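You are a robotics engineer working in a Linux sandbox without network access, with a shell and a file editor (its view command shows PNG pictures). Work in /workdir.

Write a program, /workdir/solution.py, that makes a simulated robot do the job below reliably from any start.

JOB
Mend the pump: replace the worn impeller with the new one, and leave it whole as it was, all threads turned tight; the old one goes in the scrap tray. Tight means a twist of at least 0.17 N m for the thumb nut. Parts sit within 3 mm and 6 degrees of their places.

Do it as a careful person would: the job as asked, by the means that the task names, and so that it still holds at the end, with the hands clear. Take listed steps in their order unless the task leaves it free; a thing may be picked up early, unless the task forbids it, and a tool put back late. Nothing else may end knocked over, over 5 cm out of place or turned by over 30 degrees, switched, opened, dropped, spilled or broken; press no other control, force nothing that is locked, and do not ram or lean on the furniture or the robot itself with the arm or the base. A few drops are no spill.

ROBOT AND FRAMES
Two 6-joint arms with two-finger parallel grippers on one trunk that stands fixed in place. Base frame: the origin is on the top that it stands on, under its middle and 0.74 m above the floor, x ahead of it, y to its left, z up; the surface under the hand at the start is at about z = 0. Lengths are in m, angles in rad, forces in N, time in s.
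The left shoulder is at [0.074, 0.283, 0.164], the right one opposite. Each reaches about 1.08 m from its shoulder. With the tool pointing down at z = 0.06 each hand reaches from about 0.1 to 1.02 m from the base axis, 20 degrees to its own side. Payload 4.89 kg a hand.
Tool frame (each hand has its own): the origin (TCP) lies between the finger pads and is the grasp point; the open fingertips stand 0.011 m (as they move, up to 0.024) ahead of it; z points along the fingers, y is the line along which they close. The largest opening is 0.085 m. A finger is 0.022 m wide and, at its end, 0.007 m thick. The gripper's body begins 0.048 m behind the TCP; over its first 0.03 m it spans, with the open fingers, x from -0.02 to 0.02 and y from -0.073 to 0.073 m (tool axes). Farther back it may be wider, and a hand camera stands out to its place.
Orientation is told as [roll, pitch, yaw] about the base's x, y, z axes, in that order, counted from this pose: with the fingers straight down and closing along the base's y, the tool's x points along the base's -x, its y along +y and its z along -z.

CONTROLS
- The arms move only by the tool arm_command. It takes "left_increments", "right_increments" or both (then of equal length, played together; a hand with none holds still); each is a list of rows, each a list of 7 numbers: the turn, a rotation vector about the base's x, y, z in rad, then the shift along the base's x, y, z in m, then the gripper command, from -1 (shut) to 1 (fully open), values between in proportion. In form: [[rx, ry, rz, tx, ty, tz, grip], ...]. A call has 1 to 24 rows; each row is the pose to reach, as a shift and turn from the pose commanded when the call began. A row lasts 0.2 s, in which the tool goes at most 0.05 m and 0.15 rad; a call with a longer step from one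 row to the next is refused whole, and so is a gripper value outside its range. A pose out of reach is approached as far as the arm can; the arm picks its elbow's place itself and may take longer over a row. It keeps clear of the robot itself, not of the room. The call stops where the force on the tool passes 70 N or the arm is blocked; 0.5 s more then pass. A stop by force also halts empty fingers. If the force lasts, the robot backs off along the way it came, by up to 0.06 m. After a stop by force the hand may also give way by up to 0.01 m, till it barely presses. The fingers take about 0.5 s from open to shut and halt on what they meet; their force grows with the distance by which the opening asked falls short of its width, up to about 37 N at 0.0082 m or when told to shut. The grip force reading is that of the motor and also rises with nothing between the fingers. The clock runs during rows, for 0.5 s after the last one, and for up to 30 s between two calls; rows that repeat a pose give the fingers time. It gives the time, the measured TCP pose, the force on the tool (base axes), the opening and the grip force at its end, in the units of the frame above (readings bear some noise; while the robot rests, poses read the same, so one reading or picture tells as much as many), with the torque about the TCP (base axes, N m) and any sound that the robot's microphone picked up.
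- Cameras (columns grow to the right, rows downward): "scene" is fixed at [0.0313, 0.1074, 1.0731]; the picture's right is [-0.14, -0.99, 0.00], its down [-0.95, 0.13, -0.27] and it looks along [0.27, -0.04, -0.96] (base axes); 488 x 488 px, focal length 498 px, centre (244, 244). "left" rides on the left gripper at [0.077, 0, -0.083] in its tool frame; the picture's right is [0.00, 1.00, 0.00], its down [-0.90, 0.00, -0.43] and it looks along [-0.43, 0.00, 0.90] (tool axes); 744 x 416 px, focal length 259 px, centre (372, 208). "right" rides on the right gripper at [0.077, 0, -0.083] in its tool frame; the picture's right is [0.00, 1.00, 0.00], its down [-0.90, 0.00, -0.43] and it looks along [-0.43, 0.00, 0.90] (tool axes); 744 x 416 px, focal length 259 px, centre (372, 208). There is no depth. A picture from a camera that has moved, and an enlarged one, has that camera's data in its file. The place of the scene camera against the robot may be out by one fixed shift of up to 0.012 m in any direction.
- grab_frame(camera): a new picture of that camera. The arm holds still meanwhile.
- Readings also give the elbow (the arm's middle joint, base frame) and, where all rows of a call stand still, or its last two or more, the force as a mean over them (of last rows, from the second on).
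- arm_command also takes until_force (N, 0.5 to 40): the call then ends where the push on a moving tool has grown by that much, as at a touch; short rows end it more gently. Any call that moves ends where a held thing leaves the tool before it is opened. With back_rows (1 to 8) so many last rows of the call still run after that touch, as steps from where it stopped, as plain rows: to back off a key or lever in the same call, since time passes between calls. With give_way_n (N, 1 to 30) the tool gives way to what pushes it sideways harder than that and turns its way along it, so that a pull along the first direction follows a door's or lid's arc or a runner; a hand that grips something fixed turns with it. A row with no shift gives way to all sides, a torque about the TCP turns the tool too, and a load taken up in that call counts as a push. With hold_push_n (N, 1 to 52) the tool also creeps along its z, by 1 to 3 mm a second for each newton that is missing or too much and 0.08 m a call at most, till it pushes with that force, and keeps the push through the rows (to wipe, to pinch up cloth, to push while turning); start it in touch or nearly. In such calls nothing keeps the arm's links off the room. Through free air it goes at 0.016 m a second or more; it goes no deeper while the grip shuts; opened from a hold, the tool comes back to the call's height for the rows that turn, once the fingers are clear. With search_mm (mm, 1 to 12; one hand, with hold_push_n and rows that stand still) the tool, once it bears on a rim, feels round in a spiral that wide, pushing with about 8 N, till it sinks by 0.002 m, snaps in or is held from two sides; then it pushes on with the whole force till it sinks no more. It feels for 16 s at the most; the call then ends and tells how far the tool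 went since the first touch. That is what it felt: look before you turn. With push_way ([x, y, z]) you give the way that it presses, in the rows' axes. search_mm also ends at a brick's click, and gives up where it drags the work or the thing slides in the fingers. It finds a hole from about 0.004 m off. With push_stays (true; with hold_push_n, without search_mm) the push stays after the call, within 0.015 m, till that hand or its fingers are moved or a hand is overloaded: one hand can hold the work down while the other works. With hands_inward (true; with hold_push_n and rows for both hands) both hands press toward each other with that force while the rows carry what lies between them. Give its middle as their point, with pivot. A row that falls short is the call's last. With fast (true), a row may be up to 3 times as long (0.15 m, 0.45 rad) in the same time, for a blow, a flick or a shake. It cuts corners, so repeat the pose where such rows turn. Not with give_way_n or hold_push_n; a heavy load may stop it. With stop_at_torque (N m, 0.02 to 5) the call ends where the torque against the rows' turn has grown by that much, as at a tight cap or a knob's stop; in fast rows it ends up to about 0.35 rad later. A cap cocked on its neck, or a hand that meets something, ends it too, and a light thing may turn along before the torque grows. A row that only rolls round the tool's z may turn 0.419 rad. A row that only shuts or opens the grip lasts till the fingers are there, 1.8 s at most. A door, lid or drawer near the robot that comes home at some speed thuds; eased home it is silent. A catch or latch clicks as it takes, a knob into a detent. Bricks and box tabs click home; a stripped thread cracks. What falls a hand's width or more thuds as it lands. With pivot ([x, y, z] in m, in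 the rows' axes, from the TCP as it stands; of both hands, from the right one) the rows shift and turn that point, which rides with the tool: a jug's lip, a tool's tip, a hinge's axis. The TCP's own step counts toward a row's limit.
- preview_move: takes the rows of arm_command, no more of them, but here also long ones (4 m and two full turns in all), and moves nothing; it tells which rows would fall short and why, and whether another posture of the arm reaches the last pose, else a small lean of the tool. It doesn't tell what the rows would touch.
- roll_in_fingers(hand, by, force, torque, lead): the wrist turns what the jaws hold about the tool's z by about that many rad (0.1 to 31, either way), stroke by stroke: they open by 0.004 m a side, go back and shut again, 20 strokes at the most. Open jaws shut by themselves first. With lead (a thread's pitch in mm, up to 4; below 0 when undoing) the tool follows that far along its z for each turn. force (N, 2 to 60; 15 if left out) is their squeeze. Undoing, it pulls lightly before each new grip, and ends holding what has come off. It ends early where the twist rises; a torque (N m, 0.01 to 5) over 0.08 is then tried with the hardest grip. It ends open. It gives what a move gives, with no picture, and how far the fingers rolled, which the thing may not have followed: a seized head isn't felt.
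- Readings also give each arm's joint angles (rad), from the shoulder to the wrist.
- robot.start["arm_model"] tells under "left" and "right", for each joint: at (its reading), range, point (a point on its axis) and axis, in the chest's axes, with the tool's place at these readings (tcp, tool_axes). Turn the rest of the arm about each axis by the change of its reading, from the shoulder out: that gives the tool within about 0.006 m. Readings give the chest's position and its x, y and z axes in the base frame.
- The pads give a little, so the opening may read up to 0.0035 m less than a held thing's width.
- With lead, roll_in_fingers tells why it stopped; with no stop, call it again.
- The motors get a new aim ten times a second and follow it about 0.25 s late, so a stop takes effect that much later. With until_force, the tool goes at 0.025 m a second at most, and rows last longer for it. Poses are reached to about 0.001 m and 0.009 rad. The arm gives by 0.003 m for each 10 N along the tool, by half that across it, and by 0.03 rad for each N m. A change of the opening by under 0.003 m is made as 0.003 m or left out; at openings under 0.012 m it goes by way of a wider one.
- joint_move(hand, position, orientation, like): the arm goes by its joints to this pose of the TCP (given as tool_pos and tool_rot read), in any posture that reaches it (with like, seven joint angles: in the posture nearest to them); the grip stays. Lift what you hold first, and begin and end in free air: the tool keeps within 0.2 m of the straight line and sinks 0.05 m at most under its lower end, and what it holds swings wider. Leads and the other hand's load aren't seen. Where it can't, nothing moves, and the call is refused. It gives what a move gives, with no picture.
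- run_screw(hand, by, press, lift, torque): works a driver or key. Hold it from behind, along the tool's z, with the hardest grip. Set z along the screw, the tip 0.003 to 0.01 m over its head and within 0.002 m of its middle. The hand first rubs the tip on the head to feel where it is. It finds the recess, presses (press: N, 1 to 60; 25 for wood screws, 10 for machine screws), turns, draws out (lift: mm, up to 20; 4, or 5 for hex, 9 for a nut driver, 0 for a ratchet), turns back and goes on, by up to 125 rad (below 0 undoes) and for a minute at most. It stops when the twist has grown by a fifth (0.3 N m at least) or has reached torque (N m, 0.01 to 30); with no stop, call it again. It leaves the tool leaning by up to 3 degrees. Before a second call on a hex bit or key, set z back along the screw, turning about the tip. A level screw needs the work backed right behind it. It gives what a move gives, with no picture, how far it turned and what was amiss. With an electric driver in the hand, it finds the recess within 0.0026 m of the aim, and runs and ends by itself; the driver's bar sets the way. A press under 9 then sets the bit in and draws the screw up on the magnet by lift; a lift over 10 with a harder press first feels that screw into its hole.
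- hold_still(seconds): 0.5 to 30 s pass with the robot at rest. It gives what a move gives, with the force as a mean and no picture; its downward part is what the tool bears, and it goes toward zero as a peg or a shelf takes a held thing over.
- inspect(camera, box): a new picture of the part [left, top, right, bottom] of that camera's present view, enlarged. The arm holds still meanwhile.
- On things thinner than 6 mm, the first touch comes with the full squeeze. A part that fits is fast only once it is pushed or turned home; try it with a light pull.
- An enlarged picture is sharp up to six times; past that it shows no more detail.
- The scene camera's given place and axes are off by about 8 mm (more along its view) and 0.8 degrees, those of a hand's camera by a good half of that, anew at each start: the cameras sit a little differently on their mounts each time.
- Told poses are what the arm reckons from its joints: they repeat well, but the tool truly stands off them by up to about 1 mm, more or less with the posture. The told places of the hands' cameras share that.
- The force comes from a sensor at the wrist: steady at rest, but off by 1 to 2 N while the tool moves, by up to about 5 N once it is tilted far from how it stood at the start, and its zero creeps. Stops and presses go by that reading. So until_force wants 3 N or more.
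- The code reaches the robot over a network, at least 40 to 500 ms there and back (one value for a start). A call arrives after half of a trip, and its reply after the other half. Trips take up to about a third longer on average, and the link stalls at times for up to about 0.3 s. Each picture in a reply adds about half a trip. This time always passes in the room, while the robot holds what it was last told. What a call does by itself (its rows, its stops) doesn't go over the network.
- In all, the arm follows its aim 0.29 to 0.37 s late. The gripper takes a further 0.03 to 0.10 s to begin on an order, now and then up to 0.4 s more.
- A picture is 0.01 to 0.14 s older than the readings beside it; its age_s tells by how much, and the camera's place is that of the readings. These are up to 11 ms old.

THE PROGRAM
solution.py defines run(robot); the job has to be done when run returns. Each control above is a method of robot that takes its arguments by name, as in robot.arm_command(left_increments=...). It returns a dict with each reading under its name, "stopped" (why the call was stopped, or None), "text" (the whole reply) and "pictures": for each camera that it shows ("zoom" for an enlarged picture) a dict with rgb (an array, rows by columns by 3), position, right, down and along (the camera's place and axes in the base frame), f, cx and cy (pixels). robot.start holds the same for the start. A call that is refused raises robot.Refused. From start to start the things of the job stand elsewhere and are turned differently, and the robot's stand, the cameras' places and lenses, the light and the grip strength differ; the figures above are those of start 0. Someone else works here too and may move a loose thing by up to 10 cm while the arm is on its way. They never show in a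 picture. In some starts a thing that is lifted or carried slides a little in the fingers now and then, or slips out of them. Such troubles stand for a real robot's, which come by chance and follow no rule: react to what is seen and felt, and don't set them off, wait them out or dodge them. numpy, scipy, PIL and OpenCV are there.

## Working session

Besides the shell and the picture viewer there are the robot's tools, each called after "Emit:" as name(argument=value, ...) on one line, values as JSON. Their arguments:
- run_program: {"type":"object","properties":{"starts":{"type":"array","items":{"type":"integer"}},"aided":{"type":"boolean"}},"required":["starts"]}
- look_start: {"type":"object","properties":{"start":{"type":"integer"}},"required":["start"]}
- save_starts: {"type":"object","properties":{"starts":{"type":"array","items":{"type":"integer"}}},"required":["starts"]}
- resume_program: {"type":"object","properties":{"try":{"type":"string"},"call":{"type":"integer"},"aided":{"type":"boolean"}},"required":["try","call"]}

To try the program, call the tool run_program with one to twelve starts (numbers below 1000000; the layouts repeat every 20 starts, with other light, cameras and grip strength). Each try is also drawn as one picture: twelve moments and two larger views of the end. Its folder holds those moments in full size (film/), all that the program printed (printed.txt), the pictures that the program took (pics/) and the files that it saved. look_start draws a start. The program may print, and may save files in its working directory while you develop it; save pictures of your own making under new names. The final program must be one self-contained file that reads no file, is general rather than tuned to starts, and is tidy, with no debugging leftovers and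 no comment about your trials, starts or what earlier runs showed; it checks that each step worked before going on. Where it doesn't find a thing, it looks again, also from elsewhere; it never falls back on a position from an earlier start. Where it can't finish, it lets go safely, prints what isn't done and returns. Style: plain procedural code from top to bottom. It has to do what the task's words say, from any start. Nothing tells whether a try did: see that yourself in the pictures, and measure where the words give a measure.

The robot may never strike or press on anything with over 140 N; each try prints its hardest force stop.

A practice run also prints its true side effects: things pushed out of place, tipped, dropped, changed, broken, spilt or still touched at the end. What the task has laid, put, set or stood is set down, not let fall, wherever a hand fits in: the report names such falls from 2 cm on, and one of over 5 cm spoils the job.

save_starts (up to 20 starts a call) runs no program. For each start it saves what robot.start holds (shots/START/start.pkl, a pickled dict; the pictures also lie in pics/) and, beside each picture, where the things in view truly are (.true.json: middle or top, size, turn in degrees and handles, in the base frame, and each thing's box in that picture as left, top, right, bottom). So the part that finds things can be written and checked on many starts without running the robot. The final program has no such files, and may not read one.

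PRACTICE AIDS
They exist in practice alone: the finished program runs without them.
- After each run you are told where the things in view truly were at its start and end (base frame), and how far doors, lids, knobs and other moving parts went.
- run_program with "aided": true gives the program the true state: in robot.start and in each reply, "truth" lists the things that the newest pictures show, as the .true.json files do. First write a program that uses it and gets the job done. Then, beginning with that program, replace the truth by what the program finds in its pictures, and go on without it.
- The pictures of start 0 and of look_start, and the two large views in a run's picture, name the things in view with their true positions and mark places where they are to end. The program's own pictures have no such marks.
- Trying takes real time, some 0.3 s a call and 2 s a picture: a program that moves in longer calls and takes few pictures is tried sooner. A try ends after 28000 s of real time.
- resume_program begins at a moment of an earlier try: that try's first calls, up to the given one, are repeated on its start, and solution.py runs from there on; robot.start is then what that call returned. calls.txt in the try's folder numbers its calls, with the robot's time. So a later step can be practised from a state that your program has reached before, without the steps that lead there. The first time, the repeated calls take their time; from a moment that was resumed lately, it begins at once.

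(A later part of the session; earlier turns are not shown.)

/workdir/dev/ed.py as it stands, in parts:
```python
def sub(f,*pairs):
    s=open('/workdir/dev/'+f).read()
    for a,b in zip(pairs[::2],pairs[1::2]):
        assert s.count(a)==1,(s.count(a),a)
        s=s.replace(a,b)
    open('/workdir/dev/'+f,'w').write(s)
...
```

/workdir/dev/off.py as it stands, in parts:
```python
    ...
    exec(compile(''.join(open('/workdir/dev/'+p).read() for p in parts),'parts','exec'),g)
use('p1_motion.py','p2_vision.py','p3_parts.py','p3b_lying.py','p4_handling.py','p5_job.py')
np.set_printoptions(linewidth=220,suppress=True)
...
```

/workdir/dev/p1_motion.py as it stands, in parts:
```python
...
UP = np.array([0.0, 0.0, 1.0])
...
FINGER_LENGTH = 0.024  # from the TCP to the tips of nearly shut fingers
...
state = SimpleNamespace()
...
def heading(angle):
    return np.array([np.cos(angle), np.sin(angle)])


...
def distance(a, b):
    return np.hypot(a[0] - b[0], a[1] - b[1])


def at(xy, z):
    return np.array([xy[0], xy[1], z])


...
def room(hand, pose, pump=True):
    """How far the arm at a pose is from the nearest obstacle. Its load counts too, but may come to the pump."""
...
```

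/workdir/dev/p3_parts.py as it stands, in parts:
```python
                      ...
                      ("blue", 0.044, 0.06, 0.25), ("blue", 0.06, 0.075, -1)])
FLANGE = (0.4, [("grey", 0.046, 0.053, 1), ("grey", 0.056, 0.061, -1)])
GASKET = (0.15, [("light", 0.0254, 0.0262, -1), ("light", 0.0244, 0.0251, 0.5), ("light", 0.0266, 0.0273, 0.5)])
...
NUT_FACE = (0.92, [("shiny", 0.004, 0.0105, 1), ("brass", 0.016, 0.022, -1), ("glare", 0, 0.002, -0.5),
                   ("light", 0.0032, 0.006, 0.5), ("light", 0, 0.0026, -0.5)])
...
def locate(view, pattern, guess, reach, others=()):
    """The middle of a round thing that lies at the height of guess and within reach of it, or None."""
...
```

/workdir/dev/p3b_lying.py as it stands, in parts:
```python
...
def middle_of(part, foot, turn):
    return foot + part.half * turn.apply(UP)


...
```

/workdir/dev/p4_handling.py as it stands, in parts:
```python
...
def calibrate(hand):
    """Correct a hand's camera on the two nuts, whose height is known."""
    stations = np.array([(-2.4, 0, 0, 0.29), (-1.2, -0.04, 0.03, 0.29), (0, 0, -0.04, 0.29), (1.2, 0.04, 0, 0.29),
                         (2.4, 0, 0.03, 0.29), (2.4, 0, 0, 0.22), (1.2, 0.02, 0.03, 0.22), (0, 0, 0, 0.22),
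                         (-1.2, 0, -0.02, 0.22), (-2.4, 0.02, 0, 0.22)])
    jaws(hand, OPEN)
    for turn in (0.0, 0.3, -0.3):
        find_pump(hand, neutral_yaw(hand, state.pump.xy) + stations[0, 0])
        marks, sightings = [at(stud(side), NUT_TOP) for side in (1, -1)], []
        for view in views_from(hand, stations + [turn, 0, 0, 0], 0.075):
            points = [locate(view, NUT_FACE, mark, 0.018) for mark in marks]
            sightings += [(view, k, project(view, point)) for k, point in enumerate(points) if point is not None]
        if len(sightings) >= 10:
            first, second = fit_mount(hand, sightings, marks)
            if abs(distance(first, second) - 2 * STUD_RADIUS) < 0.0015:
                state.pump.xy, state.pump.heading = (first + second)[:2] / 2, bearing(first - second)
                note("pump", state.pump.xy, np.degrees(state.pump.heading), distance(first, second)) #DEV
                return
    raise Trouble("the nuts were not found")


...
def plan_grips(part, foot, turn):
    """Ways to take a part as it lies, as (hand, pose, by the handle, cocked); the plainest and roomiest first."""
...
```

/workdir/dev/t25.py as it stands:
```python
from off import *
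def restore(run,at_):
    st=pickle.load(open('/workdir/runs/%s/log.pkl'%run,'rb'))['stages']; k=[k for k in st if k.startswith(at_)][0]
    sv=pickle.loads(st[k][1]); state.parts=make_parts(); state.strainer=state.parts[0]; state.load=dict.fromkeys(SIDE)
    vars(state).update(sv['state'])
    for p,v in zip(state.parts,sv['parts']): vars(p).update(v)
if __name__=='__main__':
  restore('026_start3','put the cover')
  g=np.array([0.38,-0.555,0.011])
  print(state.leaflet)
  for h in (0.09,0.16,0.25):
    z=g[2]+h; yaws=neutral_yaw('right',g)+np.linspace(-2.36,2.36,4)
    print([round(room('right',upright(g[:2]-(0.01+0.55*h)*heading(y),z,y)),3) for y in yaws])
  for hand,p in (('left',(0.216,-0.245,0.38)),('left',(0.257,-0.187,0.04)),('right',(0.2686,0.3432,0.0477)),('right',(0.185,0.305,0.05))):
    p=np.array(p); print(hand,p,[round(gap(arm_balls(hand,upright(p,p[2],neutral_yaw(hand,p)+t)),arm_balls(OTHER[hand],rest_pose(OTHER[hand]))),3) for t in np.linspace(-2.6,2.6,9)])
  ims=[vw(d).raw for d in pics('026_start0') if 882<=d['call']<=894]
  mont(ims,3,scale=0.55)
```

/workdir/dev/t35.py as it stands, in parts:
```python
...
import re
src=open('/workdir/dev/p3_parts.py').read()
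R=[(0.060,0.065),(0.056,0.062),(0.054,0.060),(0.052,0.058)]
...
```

```bash
cd /workdir/dev; python3 - <<'E'
from ed import *
sub('p4_handling.py',"locate(view, NUT_FACE, mark, 0.018)","locate(view, NUT_FACE, mark, 0.028)")
sub('p3_parts.py',"FLANGE = (0.4,","FLANGE = (0.3,")
E
cd ../runs; for k in 120 124 129 131 133 137; do echo "#### $k"; grep -v "^  File\|^    \|Traceback\|run_path\|locate\|spin\|pinpoint" 034_start$k/notes.txt | awk '/DROP/{p=1} p' | grep -n "DROP\|TRUE\|shape\|gather\|fetch\|grip\|Trouble\|down" | cut -c1-190 | awk '{k=$3" "$4; c[k]++; if (c[k]<=4) print}' | head -22; done
```

```text
#### 120
1: 370  487.0 DROP nut [0.2027 0.133  0.2398] [0.2092 0.0642]
3:Trouble: the nut slipped out of the fingers.
5: 383  506.2       TRUE thumb nut (0.203 0.133 0.013) -73 0
6: 387  509.9       TRUE thumb nut (0.223 0.097 0.167) -112 0
8: 395  517.3 shape nut (0.9081 -0.688) [0.2053 0.1331 0.0003] [-0.0346 -0.0197  0.9992]
11: 401  535.3 fetch out nut 8.188e-09
16: 420  554.4 shape nut (0.9251 -0.7147) [0.2049 0.1335 0.0004] [-0.047  -0.0138  0.9988]
19: 425  572.0 fetch out nut 6.608e-05
24: 444  591.3 shape nut (0.9127 -0.7127) [0.2049 0.1332 0.0003] [-0.0464 -0.0087  0.9989]
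25: 444  591.3 fetch out nut 1.305e-12
30: 466  627.4 shape nut (0.91 -0.7016) [0.2052 0.1331 0.0004] [-0.055  -0.0093  0.9984]
33: 472  645.0 fetch out nut 0
38: 491  664.2 shape nut (0.9258 -0.7185) [0.205  0.1336 0.0002] [-0.0377 -0.0076  0.9993]
41: 497  682.9 fetch out nut 2.876e-13
46: 516  701.9 shape nut (0.9195 -0.6954) [0.2049 0.1331 0.0002] [-0.0349 -0.008   0.9994]
47: 516  701.9 fetch out nut 1.031e-06
52: 538  738.3 shape nut (0.7121 -0.5958) [0.2041 0.1331 0.0002] [-0.0093 -0.0242  0.9997]
55: 543  755.5 fetch out nut 5.163e-10
58:Trouble: the nut could not be taken.
61: 564  775.4 shape nut (0.9038 -0.6999) [0.2047 0.1335 0.0002] [-0.031  -0.0227  0.9993]
64: 570  793.5 fetch out nut 0
69: 589  812.5 shape nut (0.9197 -0.694) [0.2048 0.1334 0.0002] [-0.0333 -0.0201  0.9992]
#### 124
1: 403  632.0 DROP nut [0.1872 0.1516 0.2397] [0.1976 0.0829]
3:Trouble: the nut slipped out of the fingers.
4: 416  655.3       TRUE thumb nut (0.187 0.151 0.013) -98 0
5: 420  659.9       TRUE thumb nut (0.197 0.118 0.167) -89 0
7: 439  690.3 shape nut (0.9008 -0.8753) [ 0.187   0.1518 -0.    ] [ 0.003  -0.0039  1.    ]
10: 445  711.8 fetch out nut 0
14: 475  757.5 shape nut (0.9065 -0.855) [0.1867 0.1521 0.0002] [ 0.0159 -0.034   0.9993]
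17: 479  778.4 fetch out nut 0
21: 509  824.8 shape nut (0.888 -0.8553) [0.187  0.1517 0.0001] [ 0.003  -0.01    0.9999]
22: 509  824.8 fetch out nut 0
26: 542  890.2 shape nut (0.9143 -0.8638) [0.1869 0.152  0.0001] [ 0.0145 -0.0371  0.9992]
29: 547  909.9 fetch out nut 0
33: 577  956.2 shape nut (0.8916 -0.8837) [0.187  0.1519 0.0001] [ 0.0098 -0.0217  0.9997]
36: 581  978.8 fetch out nut 0
40: 611 1025.6 shape nut (0.8993 -0.8737) [0.1869 0.1523 0.0001] [ 0.0072 -0.0346  0.9994]
41: 611 1025.6 fetch out nut 0
45: 643 1092.3 shape nut (0.9121 -0.8628) [ 0.1869  0.152  -0.    ] [ 0.0009 -0.0163  0.9999]
48: 647 1116.3 fetch out nut 0
51:Trouble: the nut could not be taken.
53: 679 1164.3 shape nut (0.9127 -0.8755) [ 0.187   0.1514 -0.0001] [ 0.0004 -0.0084  1.    ]
56: 684 1187.8 fetch out nut 0
60: 714 1234.1 shape nut (0.8912 -0.8594) [0.1865 0.1519 0.0001] [ 0.0055 -0.0318  0.9995]
#### 129
1: 549  667.8 DROP nut [ 0.6862 -0.1212  0.2403] [ 0.6571 -0.0627]
3:Trouble: the nut slipped out of the fingers.
4: 561  682.6       TRUE thumb nut (0.707 -0.101 0.011) -42 90
5: 561  682.6       TRUE thumb nut (0.48 -0.14 0.013) 159 0
7: 583  702.2 shape nut (0.9074 -0.8832) [ 0.7164 -0.0916  0.011 ] [-0.6895 -0.7241  0.0159]
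8: 583  702.2 fetch out nut 3.022e-11
10: 611  757.5 shape nut (-1 -1) [ 0.6313 -0.0701  0.1304] [-0.8288 -0.2266  0.5117]
12: 627  794.3 shape nut (-0.8571 -0.957) [ 0.7002 -0.0452  0.1302] [0.7617 0.3541 0.5426]
14: 657  850.3 shape nut (-0.8537 -0.9923) [ 0.6764 -0.0319  0.1317] [-0.538  -0.5896  0.6024]
16: 672  878.5 shape nut (0.8975 -0.9268) [ 0.716  -0.0919  0.0105] [-0.6819 -0.7295  0.053 ]
17: 672  878.5 fetch out nut 5.413e-12
19: 700  925.4 shape nut (0.9068 -0.8871) [ 0.7159 -0.0912  0.0102] [-0.6749 -0.7351  0.0644]
20: 700  925.4 fetch out nut 2.727e-10
22: 728  973.1 shape nut (0.8901 -0.9139) [ 0.7162 -0.0914  0.0106] [-0.6775 -0.7344  0.0396]
23: 728  973.1 fetch out nut 2.243e-10
25: 756 1017.5 shape nut (0.9093 -0.9135) [ 0.7162 -0.0916  0.011 ] [-0.6885 -0.7248  0.0253]
26: 756 1017.5 fetch out nut 7.521e-07
28: 784 1060.0 shape nut (0.9179 -0.9061) [ 0.7166 -0.0917  0.011 ] [-0.7001 -0.7138  0.0187]
29: 784 1060.0 fetch out nut 0
31: 812 1103.7 shape nut (0.9155 -0.901) [ 0.7159 -0.0916  0.0112] [-0.685  -0.7285  0.0074]
32: 812 1103.7 fetch out nut 5.731e-13
33:Trouble: the nut could not be taken.
#### 131
1:1112 1638.0 DROP cover [ 0.0994 -0.0793  0.2292] [ 0.1857 -0.0897]
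3:Trouble: the cover slipped out of the fingers.
4:1125 1658.2       TRUE pump cover (0.103 -0.184 0.009) -69 0
8:1152 1693.6 shape cover (0.7515 -0.9992) [ 0.1025 -0.1849  0.001 ] [-0.0095 -0.0249  0.9996]
13:1163 1710.2 fetch out cover 6.059e-06
21:1198 1750.2 shape cover (0.7295 -0.9994) [ 0.1027 -0.1838  0.0022] [-0.0558 -0.052   0.9971]
26:1209 1767.0 fetch out cover 2.528e-05
34:1244 1807.2 shape cover (0.7569 -0.9991) [ 0.1027 -0.1846  0.0014] [-0.0314 -0.0395  0.9987]
35:1244 1807.2 fetch out cover 2.007e-07
43:1284 1863.5 shape cover (0.7224 -0.9986) [ 0.1027 -0.1834  0.0024] [-0.0613 -0.0599  0.9963]
48:1295 1879.8 fetch out cover 2.556e-07
88:Trouble: the cover could not be taken.
172:Trouble: the cover could not be taken.
252:Trouble: the cover could not be taken.
336:Trouble: the cover could not be taken.
#### 133
1: 570  731.9 DROP cover [0.3354 0.0323 0.229 ] [0.2523 0.0095]
3:Trouble: the cover slipped out of the fingers.
5: 606  782.4 shape cover (0.7681 -0.8789) [ 0.4561 -0.0294  0.018 ] [-0.      0.0009 -1.    ]
6: 610  797.1 gather cover right ([ 0.4561 -0.0294  0.03  ] 1.85 [0. 0. 0.]) False 0
8: 646  844.3 shape cover (0.8015 -0.8819) [ 0.4559 -0.0292  0.0128] [ 0.1214 -0.0047  0.9926]
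9: 651  866.2 gather cover right ([ 0.457  -0.0292  0.0427] -1.308 [-0. -0.  0.]) True 0
10: 659  877.4 grip [ 0.4576 -0.0294  0.0427] 0
12: 689  916.7 shape cover (0.7667 -0.9123) [ 0.4565 -0.0295  0.0182] [-0.0076  0.0081 -0.9999]
13: 689  916.7 fetch out cover 4.323e-07
14: 693  934.2 gather cover right ([ 0.4545 -0.0223  0.0293] 1.838 [-0.3367 -0.0921  0.    ]) True 0.3491
16: 729  984.7 shape cover (0.7579 -0.9288) [ 0.4559 -0.0293  0.0181] [ 0.0051 -0.0043 -1.    ]
17: 733 1002.4 gather cover right ([ 0.456  -0.0294  0.0301] 1.842 [0. 0. 0.]) False 0
19: 766 1047.1 shape cover (0.7678 -0.9204) [ 0.4555 -0.0286  0.0127] [0.1332 0.0202 0.9909]
20: 772 1072.2 gather cover left ([ 0.4567 -0.0285  0.0426] 1.817 [ 0.  0. -0.]) True 0
21: 783 1086.1 grip [ 0.4563 -0.0288  0.0424] 0
23: 814 1132.5 shape cover (0.7642 -0.9369) [ 0.4558 -0.0288  0.0181] [ 0.0028  0.003  -1.    ]
24: 814 1132.5 fetch out cover 3.374e-07
25: 818 1148.4 gather cover right ([ 0.4559 -0.0288  0.027 ] 1.817 [ 0.  0. -0.]) True 0
27: 854 1195.8 shape cover (0.7569 -0.9503) [ 0.4559 -0.0292  0.0183] [-0.0163  0.0137 -0.9998]
28: 860 1221.1 gather cover left ([ 0.4557 -0.0291  0.0303] 1.837 [0. 0. 0.]) False 0
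29:Trouble: the cover could not be taken.
31: 896 1271.6 shape cover (0.7598 -0.9506) [ 0.4552 -0.0298  0.013 ] [-0.0264 -0.0803  0.9964]
#### 137
1: 562  690.5 DROP cover [0.2225 0.1146 0.23  ] [0.1834 0.0338]
3:Trouble: the cover slipped out of the fingers.
4: 574  707.9       TRUE pump cover (0.223 0.116 0.009) -65 0
6: 590  722.3 shape cover (0.8078 -0.7936) [0.224  0.1161 0.0034] [-0.1184 -0.0259  0.9926]
8: 595  737.0 fetch out cover 1.313e-06
11: 616  758.1 shape cover (0.8375 -0.7941) [0.2239 0.1164 0.0031] [-0.1093 -0.0182  0.9938]
13: 621  774.3 fetch out cover 4.065e-05
16: 642  794.8 shape cover (0.8596 -0.8025) [0.2234 0.1163 0.0032] [-0.114   0.0026  0.9935]
17: 642  794.8 fetch out cover 1.346e-05
20: 666  831.3 shape cover (0.8283 -0.8097) [0.2237 0.1155 0.0031] [-0.1089 -0.001   0.994 ]
22: 671  847.0 fetch out cover 9.153e-05
25: 692  867.6 shape cover (0.8562 -0.7955) [0.2232 0.1159 0.0032] [-0.1125  0.0029  0.9936]
27: 697  883.0 fetch out cover 8.891e-05
30: 718  903.5 shape cover (0.8513 -0.7897) [0.2235 0.1158 0.0034] [-0.1199 -0.001   0.9928]
31: 718  903.5 fetch out cover 7.296e-06
34: 742  939.7 shape cover (0.8222 -0.8063) [0.2233 0.1157 0.0027] [-0.095   0.0076  0.9954]
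36: 746  954.9 fetch out cover 4.874e-05
38:Trouble: the cover could not be taken.
40: 769  976.0 shape cover (0.8209 -0.7934) [0.2235 0.1156 0.0031] [-0.1101 -0.0031  0.9939]
42: 774  990.7 fetch out cover 6.374e-06
45: 795 1011.6 shape cover (0.864 -0.794) [0.2238 0.1157 0.0034] [-0.1196  0.0086  0.9928]
46: 795 1011.6 fetch out cover 7.166e-05
```

```bash
cd /workdir/runs; grep -v "^  File\|^    \|Traceback\|run_path\|spin\|pinpoint" 034_start123/notes.txt | awk '/===== tighten the second/{p=1} p' | cut -c1-250 | head -40
```

```text
 863 1445.3 ===== tighten the second nut
 871 1457.5 locate NUT_FACE 1.68 [0.3591 0.2395 0.026 ]
 874 1461.7 locate NUT_FACE 1.773 [0.3601 0.2401 0.026 ]
 878 1467.3 locate NUT_FACE 1.861 [0.3599 0.2397 0.026 ]
 890 1490.8 grip [0.3602 0.2401 0.0403] 0.0228
 896 1500.8 DROP nut [ 0.5871 -0.0277  0.2407] [ 0.5785 -0.1074]
 897 1500.8 HEARD thud
Trouble: the nut slipped out of the fingers.
 908 1521.9       TRUE thumb nut (0.588 -0.028 0.013) -172 0
 908 1521.9       TRUE thumb nut (0.42 -0.541 0.013) -14 0
 916 1531.9 likely nut 0.5092 [ 0.585 -0.03   0.015]
 933 1564.5 shape nut (0.9245 -0.9402) [ 0.5867 -0.027   0.    ] [ 0.0011 -0.0013  1.    ]
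 938 1593.6 gather nut right ([ 0.5867 -0.0196  0.0423] -1.573 [-0.3491  0.0007  0.    ]) True -0.3491
 949 1610.5 grip [ 0.5864 -0.0192  0.0423] 0.0228
 952 1613.4 preview right hand would fall short: row 14, 15, 16, 17, 18 (row 14: joint 3 at its end (1 is at the shoulder); short by 0.016 m and 0.0 rad; no clear posture reaches the last po
Trouble: there is no room for the nut.
 955 1613.4 preview right hand would fall short: row 14, 15, 16, 17, 18 (row 14: joint 3 at its end (1 is at the shoulder); short by 0.013 m and 0.0 rad; no clear posture reaches the last po
Trouble: there is no room for the nut.
 958 1613.4 preview right hand would fall short: row 14, 15, 16, 17, 18 (row 14: joint 3 at its end (1 is at the shoulder); short by 0.013 m and 0.0 rad; no clear posture reaches the last po
Trouble: there is no room for the nut.
 961 1613.4 preview right hand would fall short: row 14, 15, 16, 17, 18 (row 14: joint 3 at its end (1 is at the shoulder); short by 0.016 m and 0.0 rad; no clear posture reaches the last po
Trouble: there is no room for the nut.
Not done: tighten the second nut; tighten the first nut; snap the strainer on; clear the hands.
 964 1613.4 preview right hand would fall short: row 14, 15, 16, 17, 18 (row 14: joint 3 at its end (1 is at the shoulder); short by 0.016 m and 0.0 rad; no clear posture reaches the last po
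END 972 1668.3 2139
```

```bash
cd /workdir/runs; awk '/DROP cover/{p=1} p' 034_start131/notes.txt | grep "preview" | head -12 | cut -c1-200; echo; awk '/DROP cover/{p=1} p' 034_start137/notes.txt | grep "preview" | head -3 | cut -c1-200;  echo; awk '/DROP nut/{p=1} p' 034_start131/notes.txt | head -0; grep -n "Trouble: the nut could" -B200 034_start131/notes.txt | grep "TRUE thumb\|shape\|gather\|fetch\|grip\|HEARD" | head -20 | cut -c1-170; cd /workdir/dev; cat > t43.py <<'E'
from t25 import *
CASES=[('034_start120','undo the first',1,(0.2092,0.0642),(0.205,0.1333,0),(0,0,1),None),
('034_start124','undo the first',1,(0.1976,0.0829),(0.187,0.152,0),(0,0,1),None),
('034_start129','undo the second',2,(0.6571,-0.0627),(0.7162,-0.0914,0.011),(-0.685,-0.7285,0),None),
('034_start131','lift off',3,(0.1857,-0.0897),(0.1027,-0.184,0),(0,0,1),-69),
('034_start133','lift off',3,(0.2523,0.0095),(0.456,-0.0294,0.018),(0,0,-1),106),
('034_start133','put the cover',3,(0.2523,0.0095),(0.225,-0.072,0),(0,0,1),-38),
('034_start137','lift off',3,(0.1834,0.0338),(0.2235,0.116,0),(0,0,1),-65),
('034_start123','tighten the second',2,(0.579,-0.108),(0.578,-0.182,0.026),(0,0,-1),None)]
for run,st,k,pump,foot,axis,yaw in CASES:
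    restore(run,st); part=state.parts[k]; state.pump.xy=np.array(pump); axis=np.array(axis,float); axis/=np.linalg.norm(axis)
    if yaw is not None: part.heading=np.radians(yaw)
    length=at(heading(part.heading),0)
    across=np.cross(axis,length if abs(axis[2])==1 else -UP); across/=np.linalg.norm(across)
    sq=Rotation.from_matrix(np.c_[np.cross(across,axis),across,axis]); foot=np.array(foot,float)
    t=time.time(); P=plan_grips(part,foot,sq); t=time.time()-t
    part.xy=middle_of(part,foot,sq)[:2]
    Q=plan_grips(part,at(part.xy,0.003+FINGER_LENGTH-part.hold),Rotation.from_rotvec(UP*part.heading))
    f=lambda P:[(h[0],int(np.degrees(p[1])),bh,int(round(np.degrees(c))),round(room(h,p),3)) for h,p,bh,c in P[:4]]
    print(run,part.name,'r %.3f'%distance(part.xy,pump),'t %.1f'%t,len(P),f(P),'| fetch',len(Q),f(Q))
E
python3 t43.py | sed 's/np.float64//g'
```

```text
1145 1684.7 preview right hand would fall short: row 5, 6 (row 5: the arm would meet the robot's body; short by 0.034 m and 0.279 rad; no clear posture reaches the last pose from here; it do
1146 1684.7 preview right hand would fall short: row 18 (row 18: the arm would meet the robot's body; short by 0.012 m and 0.0 rad; no clear posture reaches the last pose from here; it does 
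1153 1693.6 preview right hand would fall short: row 18 (row 18: the arm would meet the robot's body; short by 0.008 m and 0.0 rad; no clear posture reaches the last pose from here; it does 
1155 1693.6 preview right hand would fall short: row 18 (row 18: the arm would meet the robot's body; short by 0.008 m and 0.0 rad; no clear posture reaches the last pose from here; it does 
1157 1693.6 preview right hand would fall short: row 14, 15, 16, 17, 18 (row 14: the arm would meet the robot's body; short by 0.006 m and 0.0 rad; no clear posture reaches the last pose fro
1159 1693.6 preview right hand would fall short: row 14, 15, 16, 17, 18 (row 14: the arm would meet the robot's body; short by 0.006 m and 0.0 rad; no clear posture reaches the last pose fro
1164 1710.2 preview right hand would fall short: row 18 (row 18: the arm would meet the robot's body; short by 0.014 m and 0.0 rad; no clear posture reaches the last pose from here; it does 
1165 1710.2 preview right hand would fall short: row 18 (row 18: the arm would meet the robot's body; short by 0.014 m and 0.0 rad; no clear posture reaches the last pose from here; it does 
1166 1710.2 preview right hand would fall short: row 14, 15, 16, 17, 18 (row 14: the arm would meet the robot's body; short by 0.007 m and 0.0 rad; no clear posture reaches the last pose fro
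1167 1710.2 preview right hand would fall short: row 14, 15, 16, 17, 18 (row 14: the arm would meet the robot's body; short by 0.009 m and 0.0 rad; no clear posture reaches the last pose fro
1191 1741.3 preview right hand would fall short: row 4, 5, 6 (row 4: the arm would meet the robot's body; short by 0.015 m and 0.122 rad; no clear posture reaches the last pose from here; it
1192 1741.3 preview right hand would fall short: row 18 (row 18: the arm would meet the robot's body; short by 0.013 m and 0.0 rad; no clear posture reaches the last pose from here; it does 

 595  737.0 preview left hand would fall short: row 18 (row 18: the arm would meet the robot's body; short by 0.024 m and 0.0 rad; no clear posture reaches the last pose from here; it does w
 596  737.0 preview left hand would fall short: row 18 (row 18: the arm would meet the robot's body; short by 0.033 m and 0.0 rad; no clear posture reaches the last pose from here; it does w
 621  774.3 preview left hand would fall short: row 18 (row 18: the arm would meet the robot's body; short by 0.024 m and 0.0 rad; no clear posture reaches the last pose from here; it does w

6-   8   13.8       TRUE thumb nut (0.182 -0.124 0.167) 83 0
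7-   8   13.8       TRUE thumb nut (0.191 -0.053 0.167) 83 0
29-  80  107.4 HEARD pop
110- 279  348.8       TRUE thumb nut (0.19 -0.051 0.17) -140 0
162- 379  470.1 shape nut (0.9176 -0.8724) [ 0.1899 -0.0508  0.1574] [ 0.0125 -0.0178  0.9998]
163- 384  492.4 gather nut right ([ 0.1901 -0.0511  0.1974] -2.22e-16 [ 0. -0.  0.]) True 0
164- 395  505.1 grip [ 0.1896 -0.0512  0.197 ] 0.0224
166- 427  549.8 shape nut (0.9168 -0.866) [ 0.1901 -0.0509  0.1574] [0.0057 0.0022 1.    ]
167- 432  572.6 gather nut right ([ 0.1901 -0.0509  0.1974] -0.5236 [-0. -0.  0.]) True 0
168- 440  582.6 grip [ 0.1901 -0.0507  0.198 ] 0.0224
170- 472  627.3 shape nut (0.9112 -0.8552) [ 0.1905 -0.051   0.1571] [-0.0275  0.0062  0.9996]
171- 472  627.3 fetch out nut 0.157
172- 478  651.4 gather nut right ([ 0.1902 -0.0509  0.184 ] 3.665 [-0.  0.  0.]) True 0
174- 515  706.2 shape nut (0.9137 -0.8618) [ 0.1896 -0.0507  0.1572] [ 0.0133 -0.0058  0.9999]
175- 520  730.1 gather nut right ([ 0.1897 -0.0508  0.1972] -0.5236 [-0. -0.  0.]) True 0
176- 528  740.1 grip [ 0.1896 -0.051   0.1975] 0.0224
178- 560  784.9 shape nut (0.9115 -0.8668) [ 0.1896 -0.0509  0.1574] [ 0.0164 -0.0053  0.9999]
179- 566  814.4 gather nut right ([ 0.1898 -0.051   0.1974] 3.665 [-0.  0.  0.]) True 0
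180- 577  826.8 grip [ 0.1895 -0.0508  0.1977] 0.0224
183- 610  876.1 shape nut (0.9187 -0.8572) [ 0.1897 -0.0507  0.1571] [ 0.0018 -0.0039  1.    ]
034_start120 nut r 0.069 t 0.3 2 [('r', -90, True, -20, (0.002)), ('l', -90, True, -20, (0.002))] | fetch 2 [('r', -90, True, -20, (0.003)), ('l', -90, True, -20, (0.003))]
034_start124 nut r 0.070 t 0.3 4 [('l', -90, True, -20, (0.003)), ('l', -60, True, -20, (0.001)), ('r', -90, True, -20, (0.003)), ('r', -60, True, -20, (0.001))] | fetch 4 [('l', -90, True, -20, (0.003)), ('l', -60, True, -20, (0.002)), ('r', -90, True, -20, (0.003)), ('r', -60, True, -20, (0.002))]
034_start129 nut r 0.063 t 0.0 0 [] | fetch 0 []
034_start131 cover r 0.126 t 0.0 6 [('r', 111, True, 0, (0.01)), ('r', -69, True, 0, (0.007)), ('r', 111, True, -20, (0.028)), ('r', -68, True, 20, (0.01))] | fetch 6 [('r', 111, True, 0, (0.011)), ('r', -69, True, 0, (0.007)), ('r', 111, True, -20, (0.028)), ('r', -69, True, 20, (0.009))]
034_start133 cover r 0.207 t 0.0 10 [('r', -74, False, 0, (0.002)), ('r', 106, False, 0, (0.002)), ('l', -74, False, 0, (0.002)), ('l', 105, False, 0, (0.002))] | fetch 10 [('r', -74, True, 0, (0.0)), ('r', 106, True, 0, (0.0)), ('l', 105, True, 0, (0.0)), ('l', -74, True, 0, (0.0))]
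034_start133 cover r 0.086 t 0.0 0 [] | fetch 0 []
034_start137 cover r 0.091 t 0.0 2 [('r', -65, True, -20, (0.004)), ('l', -65, True, -20, (0.004))] | fetch 2 [('r', -65, True, -20, (0.004)), ('l', -65, True, -20, (0.004))]
034_start123 nut r 0.074 t 0.3 4 [('r', 89, False, -20, (0.007)), ('r', 59, False, -20, (0.001)), ('r', 119, False, -20, (0.0)), ('l', 59, False, -20, (0.001))] | fetch 4 [('r', 89, True, -20, (0.008)), ('r', 59, True, -20, (0.002)), ('r', 119, True, -20, (0.001)), ('l', 59, True, -20, (0.002))]
```

```bash
cd /workdir/dev; ls; cat build.py; wc -l p*.py; cat p1_motion.py
```

```text
aid.py
base.py
build.py
e1.py
e2.py
e3.py
e4.py
e5.py
e6.py
eA.py
eB.py
eC.py
eD.py
eE.py
eF.py
eG.py
eH.py
ed.py
ex.py
final_a.py
mont.py
motion.py
off.py
p1_motion.py
p2_vision.py
p3_parts.py
p3b_lying.py
p4_handling.py
p5_job.py
p9_dev.py
t1.py
t10.py
t11.py
t12.py
t13.py
t14.py
t15.py
t16.py
t17.py
t18.py
t19.py
t2.py
t20.py
t21.py
t22.py
t23.py
t24.py
t25.py
t26.py
t27.py
t28.py
t29.py
t3.py
t30.py
t31.py
t32.py
t33.py
t34.py
t35.py
t36.py
t37.py
t38.py
t39.py
t4.py
t40.py
t41.py
t42.py
t43.py
t5.py
t6.py
t7.py
t8.py
t9.py
v1
v2
v3
v4
v5
x1.py
x2.py
x3.py
x4.py
x5.py
x6.py
x7.py
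import sys,pickle,base64,re
P=['p1_motion.py','p2_vision.py','p3_parts.py','p3b_lying.py','p4_handling.py','p5_job.py']
s=''.join(open('/workdir/dev/'+p).read().rstrip('\n')+'\n\n\n' for p in P).rstrip('\n')+'\n'
a=dict(x.split('=',1) for x in sys.argv[1:] if '=' in x)
if 'final' in sys.argv:
    s=''.join(l for l in s.splitlines(True) if not l.rstrip().endswith('#DEV'))
else:
    s+=open('/workdir/dev/p9_dev.py').read()
    if 'stop' in a: s=s.replace('STOP = None','STOP = %r'%a['stop'])
    if 'resume' in a:
        st=pickle.load(open('/workdir/runs/%s/log.pkl'%a['resume'],'rb'))['stages']
        k=[k for k in st if k.startswith(a['at'])][0]
        s=s.replace('RESUME = None','RESUME = %r'%((k,st[k][0],base64.b64encode(st[k][1]).decode()),)); print('resume call',st[k][0])
    if 'extra' in a: s+=open('/workdir/dev/'+a['extra']).read()
open('/workdir/solution.py','w').write(s); compile(s,'solution.py','exec'); print(len(s.splitlines()),'lines')
  399 p1_motion.py
  210 p2_vision.py
  180 p3_parts.py
  104 p3b_lying.py
  476 p4_handling.py
  501 p5_job.py
  108 p9_dev.py
 1978 total
"""Mend the pump: strip it down, swap the impeller and build it up again.

The file runs from plain moves through seeing and handling to the job itself, whose steps are listed in run().
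"""
from itertools import product
from types import SimpleNamespace

import cv2
import numpy as np
from scipy import ndimage, optimize
from scipy.spatial.distance import cdist
from scipy.spatial.transform import Rotation

SIDE = {"left": 1, "right": -1}
OTHER = {"left": "right", "right": "left"}
UP = np.array([0.0, 0.0, 1.0])
STILL = np.zeros(3)
FINGERS_DOWN = Rotation.from_rotvec([0.0, np.pi, 0.0])
FINGER_LENGTH = 0.024  # from the TCP to the tips of nearly shut fingers
SHOULDER_Z, UPPER_ARM, FOREARM, WRIST_OFFSET, WRIST_LINK, TOOL_LENGTH = 0.164, 0.425, 0.3922, 0.1333, 0.0997, 0.242
OPEN = 0.085
TRAVEL_Z = 0.38
CARRY_Z = 0.2
TWIST_LIMIT = 2.8
PATIENCE = 5000  # s after which a part that is still not in hand is given up

state = SimpleNamespace()


class Trouble(Exception):
    """A step did not work."""


class OutOfReach(Trouble):
    """A hand did not get where it was sent."""


# ---------------------------------------------------------------- poses
# A pose is (point, yaw, lean): the tool points down, turned by yaw, and is then tipped by the rotation
# vector lean. Its twist is its yaw counted from where the last wrist joint is centred.

def wrap(angle, period=2 * np.pi):
    return (angle + period / 2) % period - period / 2


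def heading(angle):
    return np.array([np.cos(angle), np.sin(angle)])


def bearing(vector):
    return np.arctan2(vector[1], vector[0])


def distance(a, b):
    return np.hypot(a[0] - b[0], a[1] - b[1])


def at(xy, z):
    return np.array([xy[0], xy[1], z])


def upright(xy, z, yaw):
    return at(xy, z), yaw, STILL


def raised(pose, z):
    return at(pose[0], z), pose[1], pose[2]


def drawn_back(pose, by):
    return pose[0] - by * attitude(*pose[1:]).apply(UP), pose[1], pose[2]


def aloft(hand, pose, z):
    """The pose at height z over a pose, drawn in towards the arm's base where the arm is too short for that."""
    wrist = drawn_back(raised(pose, z), TOOL_LENGTH)[0] - at(arm_base(hand), SHOULDER_Z)
    excess = np.hypot(*wrist[:2]) - np.hypot(np.sqrt(0.8 ** 2 - wrist[2] ** 2) + WRIST_LINK, WRIST_OFFSET)
    return at(pose[0][:2] - max(excess, 0.0) * heading(bearing(wrist)), z), pose[1], pose[2]


def way_in(hand, pose):
    """The poses through which the hand comes down to a pose, at last along its own axis."""
    start = drawn_back(pose, 0.16)
    return [aloft(hand, start, TRAVEL_Z), start, drawn_back(pose, 0.03)]


def attitude(yaw, lean):
    return Rotation.from_rotvec(lean) * Rotation.from_rotvec(UP * yaw) * FINGERS_DOWN


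def lean_towards(direction):
    """The rotation vector that tips the vertical onto direction."""
    axis = np.cross(UP, direction)
    return axis * np.arctan2(np.linalg.norm(axis), direction[2]) / max(np.linalg.norm(axis), 1e-9)


def yaw_and_lean(rotation):
    lean = lean_towards(rotation.apply(-UP))
    return bearing((Rotation.from_rotvec(-lean) * rotation).apply([-1.0, 0.0, 0.0])), lean


def arm_base(hand):
    return np.array([0.06, 0.42 * SIDE[hand]])


def neutral_yaw(hand, point):
    reach = point[:2] - arm_base(hand)
    return bearing(reach) + SIDE[hand] * np.arcsin(min(1.0, WRIST_OFFSET / np.linalg.norm(reach)))


def nearest_yaw(hand, point, yaw, period=2 * np.pi):
    """The equivalent of yaw that twists the wrist least."""
    neutral = neutral_yaw(hand, point)
    return neutral + np.clip(wrap(yaw - neutral, period), -TWIST_LIMIT, TWIST_LIMIT)


def as_pose(hand, point, tool):
    """The pose that gives the tool this rotation and twists the wrist least."""
    yaw, lean = yaw_and_lean(tool)
    neutral = neutral_yaw(hand, point - TOOL_LENGTH * tool.apply(UP))
    return point, neutral + wrap(yaw - neutral), lean


def reading(hand, name):
    return state.reply[hand + "_" + name]


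def position(hand):
    return np.array(reading(hand, "tool_pos"))


def orientation(hand):
    return Rotation.from_euler("xyz", reading(hand, "tool_rot")) * FINGERS_DOWN


def pose_of(hand):
    yaw, lean = yaw_and_lean(orientation(hand))
    joints = reading(hand, "joint angles")
    rough = SIDE[hand] * (joints[6] - joints[0])
    return position(hand), rough + wrap(yaw - rough), lean


def tool_yaw(hand):
    return pose_of(hand)[1]


def upward_force(hand):
    return reading(hand, "wrist_force")[2]


def turning_torque(hand):
    return reading(hand, "torque")[2]


# ---------------------------------------------------------------- moves

def rows(hand, steps):
    return {hand + "_increments": [[*map(float, turn), *map(float, by), state.grip[hand]] for turn, by in steps]}


def send(hand, steps, **options):
    """Play (turn, shift) steps, counted from the pose last commanded; tell why the arm stopped, if it did."""
    state.reply = state.robot.arm_command(**rows(hand, steps), **options)
    stopped = state.reply["stopped"]
    for holder, part in state.load.items():
        felt_going = holder == hand and "left the tool" in str(stopped)
        if part and (felt_going or reading(holder, "opening") < part.gripped / 2 - 0.001):
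            state.load[holder], part.place, part.xy = None, "astray", position(holder)[:2]
            raise Trouble("the %s slipped out of the fingers" % part.name)
    return stopped


def steps_to(hand, poses):
    steps = []
    for point, yaw, lean in poses:
        turn = (attitude(yaw, lean) * orientation(hand).inv()).as_rotvec()
        if abs(yaw - tool_yaw(hand) - turn[2]) > np.pi:
            turn *= 1 - 2 * np.pi / np.linalg.norm(turn)
        steps.append((turn, point - position(hand)))
    return steps


def arc(hand, start, end, count=None):
    """Poses from start to end along an arc round the arm's base; rows apart unless a count is given."""
    base = arm_base(hand)
    first, last = [np.array([distance(point, base), bearing(point[:2] - base), point[2], yaw, *lean])
                   for point, yaw, lean in (start, end)]
    change = last - first
    length = np.linalg.norm(change[:3] * [1, max(first[0], last[0]), 1])
    count = count or int(max(length / 0.045, np.linalg.norm(change[3:]) / 0.13)) + 1
    return [(at(base + way[0] * heading(way[1]), way[2]), way[3], way[4:])
            for way in np.linspace(first, last, count + 1)[1:]]


def move(hand, pose):
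    """Go to a pose through free air; a hand that doesn't get there goes back."""
    start = pose_of(hand)
    if np.linalg.norm(position(hand) - pose[0]) < 0.002 and abs(pose[1] - tool_yaw(hand)) > 0.3:
        roll(hand, pose[1] - tool_yaw(hand))
    for _ in range(6):
        poses = arc(hand, pose_of(hand), pose)
        stopped = send(hand, steps_to(hand, poses[:24]))
        if stopped:
            raise Trouble(stopped)
        if len(poses) <= 24:
            break
    if np.linalg.norm(position(hand) - pose[0]) > 0.012 or abs(tool_yaw(hand) - pose[1]) > 0.1:
        send(hand, steps_to(hand, arc(hand, pose_of(hand), start)[:24]))
        raise OutOfReach("the %s hand fell short of %s" % (hand, np.round(pose[0], 3)))


def swing(hand, pose):
    """Try to move to a pose; tell whether the hand got there."""
    try:
        move(hand, pose)
    except OutOfReach:
        return False
    return True


def settle(hand, pose):
    """Go to a pose and take out what error is left."""
    for _ in range(4):
        move(hand, pose)
        if distance(position(hand), pose[0]) < 0.00025:
            break


def shift(hand, by, step=0.02, **options):
    count = int(np.clip(np.ceil(np.linalg.norm(by) / step), 1, 24))
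    return send(hand, [(STILL, by * k / count) for k in range(1, count + 1)], **options)


def roll(hand, angle, climb=0.0, step=0.4, **options):
    count = int(np.clip(np.ceil(abs(angle) / step), 1, 24))
    return send(hand, [(UP * angle * k / count, UP * climb * k / count) for k in range(1, count + 1)], **options)


def feel_to(hand, point, force=4.0):
    """Creep to a point till something is felt; tell how far short the hand ended."""
    way = point - position(hand)
    shift(hand, way, step=0.003, until_force=force)
    return (point - position(hand)) @ way / np.linalg.norm(way)


def touch_down(hand, lowest, force=4.0):
    """Sink till something is felt, to lowest at the most; give the height reached."""
    feel_to(hand, at(position(hand), lowest), force)
    return position(hand)[2]


def jaws(hand, width):
    state.grip[hand] = float(np.clip(width / 0.0425 - 1, -1, 1))
    send(hand, [(STILL, STILL)])
    return reading(hand, "opening")


def rise(hand, z=TRAVEL_Z):
    """Go straight up; where the other arm is in the way, edge away from it first."""
    for _ in range(4):
        if position(hand)[2] > z - 0.01 or swing(hand, aloft(hand, pose_of(hand), z)):
            return
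        away = heading(bearing(position(hand)[:2] - arm_base(OTHER[hand])))
        shift(hand, 0.03 * at(away, 0.5), until_force=4)
    raise Trouble("the %s hand could not be raised" % hand)


def travel(hand, pose):
    """Try to go to above a pose. A load is carried just over the pump's height where that way is free."""
    z = TRAVEL_Z
    if state.load[hand]:
        low = CARRY_Z + state.load[hand].hold
        start, end = aloft(hand, pose_of(hand), max(low, position(hand)[2])), aloft(hand, pose, low)
        if min(room(hand, way, pump=False) for way in arc(hand, start, end, 12)) > 0.01 and can_go(hand, start, end):
            z = low
    rise(hand, z)
    return swing(hand, aloft(hand, pose, z))


def rest_pose(hand):
    corner = np.array([0.45, 0.52 * SIDE[hand]])
    return upright(corner, 0.5, neutral_yaw(hand, corner))


def rest(hand):
    """Bring a hand to rest; by its joints where the plain way is barred or the wrist has flipped over."""
    point, yaw, _ = rest_pose(hand)
    there = np.linalg.norm(position(hand) - point) < 0.02
    if not there:
        rise(hand)
        there = swing(hand, rest_pose(hand))
    if not there or reading(hand, "joint angles")[5] < 0:
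        note("by joints", hand) #DEV
        state.reply = state.robot.joint_move(hand=hand, position=point.tolist(), orientation=[0.0, 0.0, float(yaw)],
                                             like=list(state.robot.start[hand + "_joint angles"]))


def clear_hands():
    """Bring both hands to rest, first the one that has a free way."""
    for hand in SIDE:
        rise(hand)
    for hand in sorted(SIDE, key=lambda hand: not can_go(hand, rest_pose(hand))):
        rest(hand)


# ---------------------------------------------------------------- keeping clear
# Arms and obstacles are both modelled as balls: rows of (x, y, z, radius).

HAND_BALLS = np.array([[0, 0.03, -0.055, 0.03], [0, -0.03, -0.055, 0.03],
                       [0.08, 0.012, -0.095, 0.035], [0.08, -0.012, -0.095, 0.035]])


def rod(start, end, radius, count=12):
    return np.linspace([*start, radius], [*end, radius], count)


def arm_balls(hand, pose):
    """The arm from the shoulder to the hand camera."""
    point, turn = pose[0], attitude(*pose[1:])
    along = turn.apply(UP)
    wrist = point - TOOL_LENGTH * along
    plane = neutral_yaw(hand, wrist)
    ahead, inward = at(heading(plane), 0.0), at(heading(plane - SIDE[hand] * np.pi / 2), 0.0)
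    link = np.cross(inward, along) * SIDE[hand]
    bend = wrist - WRIST_LINK * link / np.linalg.norm(link)
    shoulder, knuckle = at(arm_base(hand), SHOULDER_Z), bend - WRIST_OFFSET * inward
    span = np.linalg.norm(knuckle - shoulder)
    slope = np.arctan2(knuckle[2] - shoulder[2], (knuckle - shoulder) @ ahead)
    slope += np.arccos(min(1.0, (UPPER_ARM ** 2 + span ** 2 - FOREARM ** 2) / (2 * UPPER_ARM * span)))
    elbow = shoulder + UPPER_ARM * (ahead * np.cos(slope) + UP * np.sin(slope))
    return np.vstack([rod(shoulder + 0.137 * inward, elbow + 0.137 * inward, 0.055), rod(elbow, knuckle, 0.045),
                      rod(knuckle, bend, 0.045, 4), rod(bend, wrist, 0.045, 4),
                      rod(wrist, point - 0.09 * along, 0.045, 5),
                      np.c_[point + turn.apply(HAND_BALLS[:, :3]), HAND_BALLS[:, 3]]])


def gap(balls, others):
    return (cdist(balls[:, :3], others[:, :3]) - balls[:, 3:] - others[:, 3]).min()


def obstacles(pump=True):
    """The leaflet, the robot's post, the strainer where it is put aside, and the pump."""
    balls = []
    for foot in (0, 4):
        for k in np.linspace(0, 1, 14):
            balls.append(rod(*(state.leaflet[foot:foot + 2] * (1 - k) + state.leaflet[2:4] * k), 0.006, 18))
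    balls.append(rod(UP * 0.02, UP * 0.6, 0.015, 30))
    if state.strainer.place == "aside":
        balls.append(rod(at(state.strainer.xy, 0.02), at(state.strainer.xy, 0.03), 0.06, 2))
    if pump:
        balls.append(rod(at(state.pump.xy, 0.03), at(state.pump.xy, 0.125), 0.06, 4))
    return np.vstack(balls)


def room(hand, pose, pump=True):
    """How far the arm at a pose is from the nearest obstacle. Its load counts too, but may come to the pump."""
    space, part = gap(arm_balls(hand, pose), obstacles(pump)), state.load[hand]
    if part:
        ball = [*drawn_back(pose, part.half - part.hold)[0], 0.8 * part.size]
        space = min(space, gap(np.array([ball]), obstacles(pump=False)))
    return space


def can_go(hand, *poses):
    """Whether the arm can get through these poses one after another without meeting the robot itself."""
    other_arm = arm_balls(OTHER[hand], pose_of(OTHER[hand]))[:12]
    if any(gap(arm_balls(hand, pose), other_arm) < 0 for pose in poses[-2:]):
        return False
    path = [pose_of(hand)]
    for pose in poses:
        path += arc(hand, path[-1], pose, min(6, 24 // len(poses)))
    return "would fall short" not in state.robot.preview_move(**rows(hand, steps_to(hand, path[1:])))["text"]


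def can_reach(hand, pose):
    """Whether the arm can travel to above a pose and come down onto it; a hand with no way straight up rises first."""
    top = aloft(hand, pose_of(hand), max(position(hand)[2], TRAVEL_Z))
    if can_go(hand, top, way_in(hand, pose)[0], pose):
        return True
    if position(hand)[2] > TRAVEL_Z - 0.002 or can_go(hand, top):
        return False
    rise(hand)
    return can_go(hand, way_in(hand, pose)[0], pose)


def is_free(hand, pose):
    """Whether the hand can swing from where it is to a pose without coming near anything."""
    return min(room(hand, way) for way in arc(hand, pose_of(hand), pose, 10)) > 0.005 and can_go(hand, pose)


def approach(hand, pose):
    """Bring the hand to a pose, by a free swing if it is near and else from above; tell whether it got there."""
    above = position(hand)[2] - pose[0][2]
    near = above > -0.02 and distance(position(hand), pose[0]) < (0.25 if above < 0.08 else 0.1)
    if room(hand, pose) < 0.005:
        return False
    if near and is_free(hand, pose):
        return swing(hand, pose)
    return can_reach(hand, pose) and travel(hand, pose) and swing(hand, pose)
```

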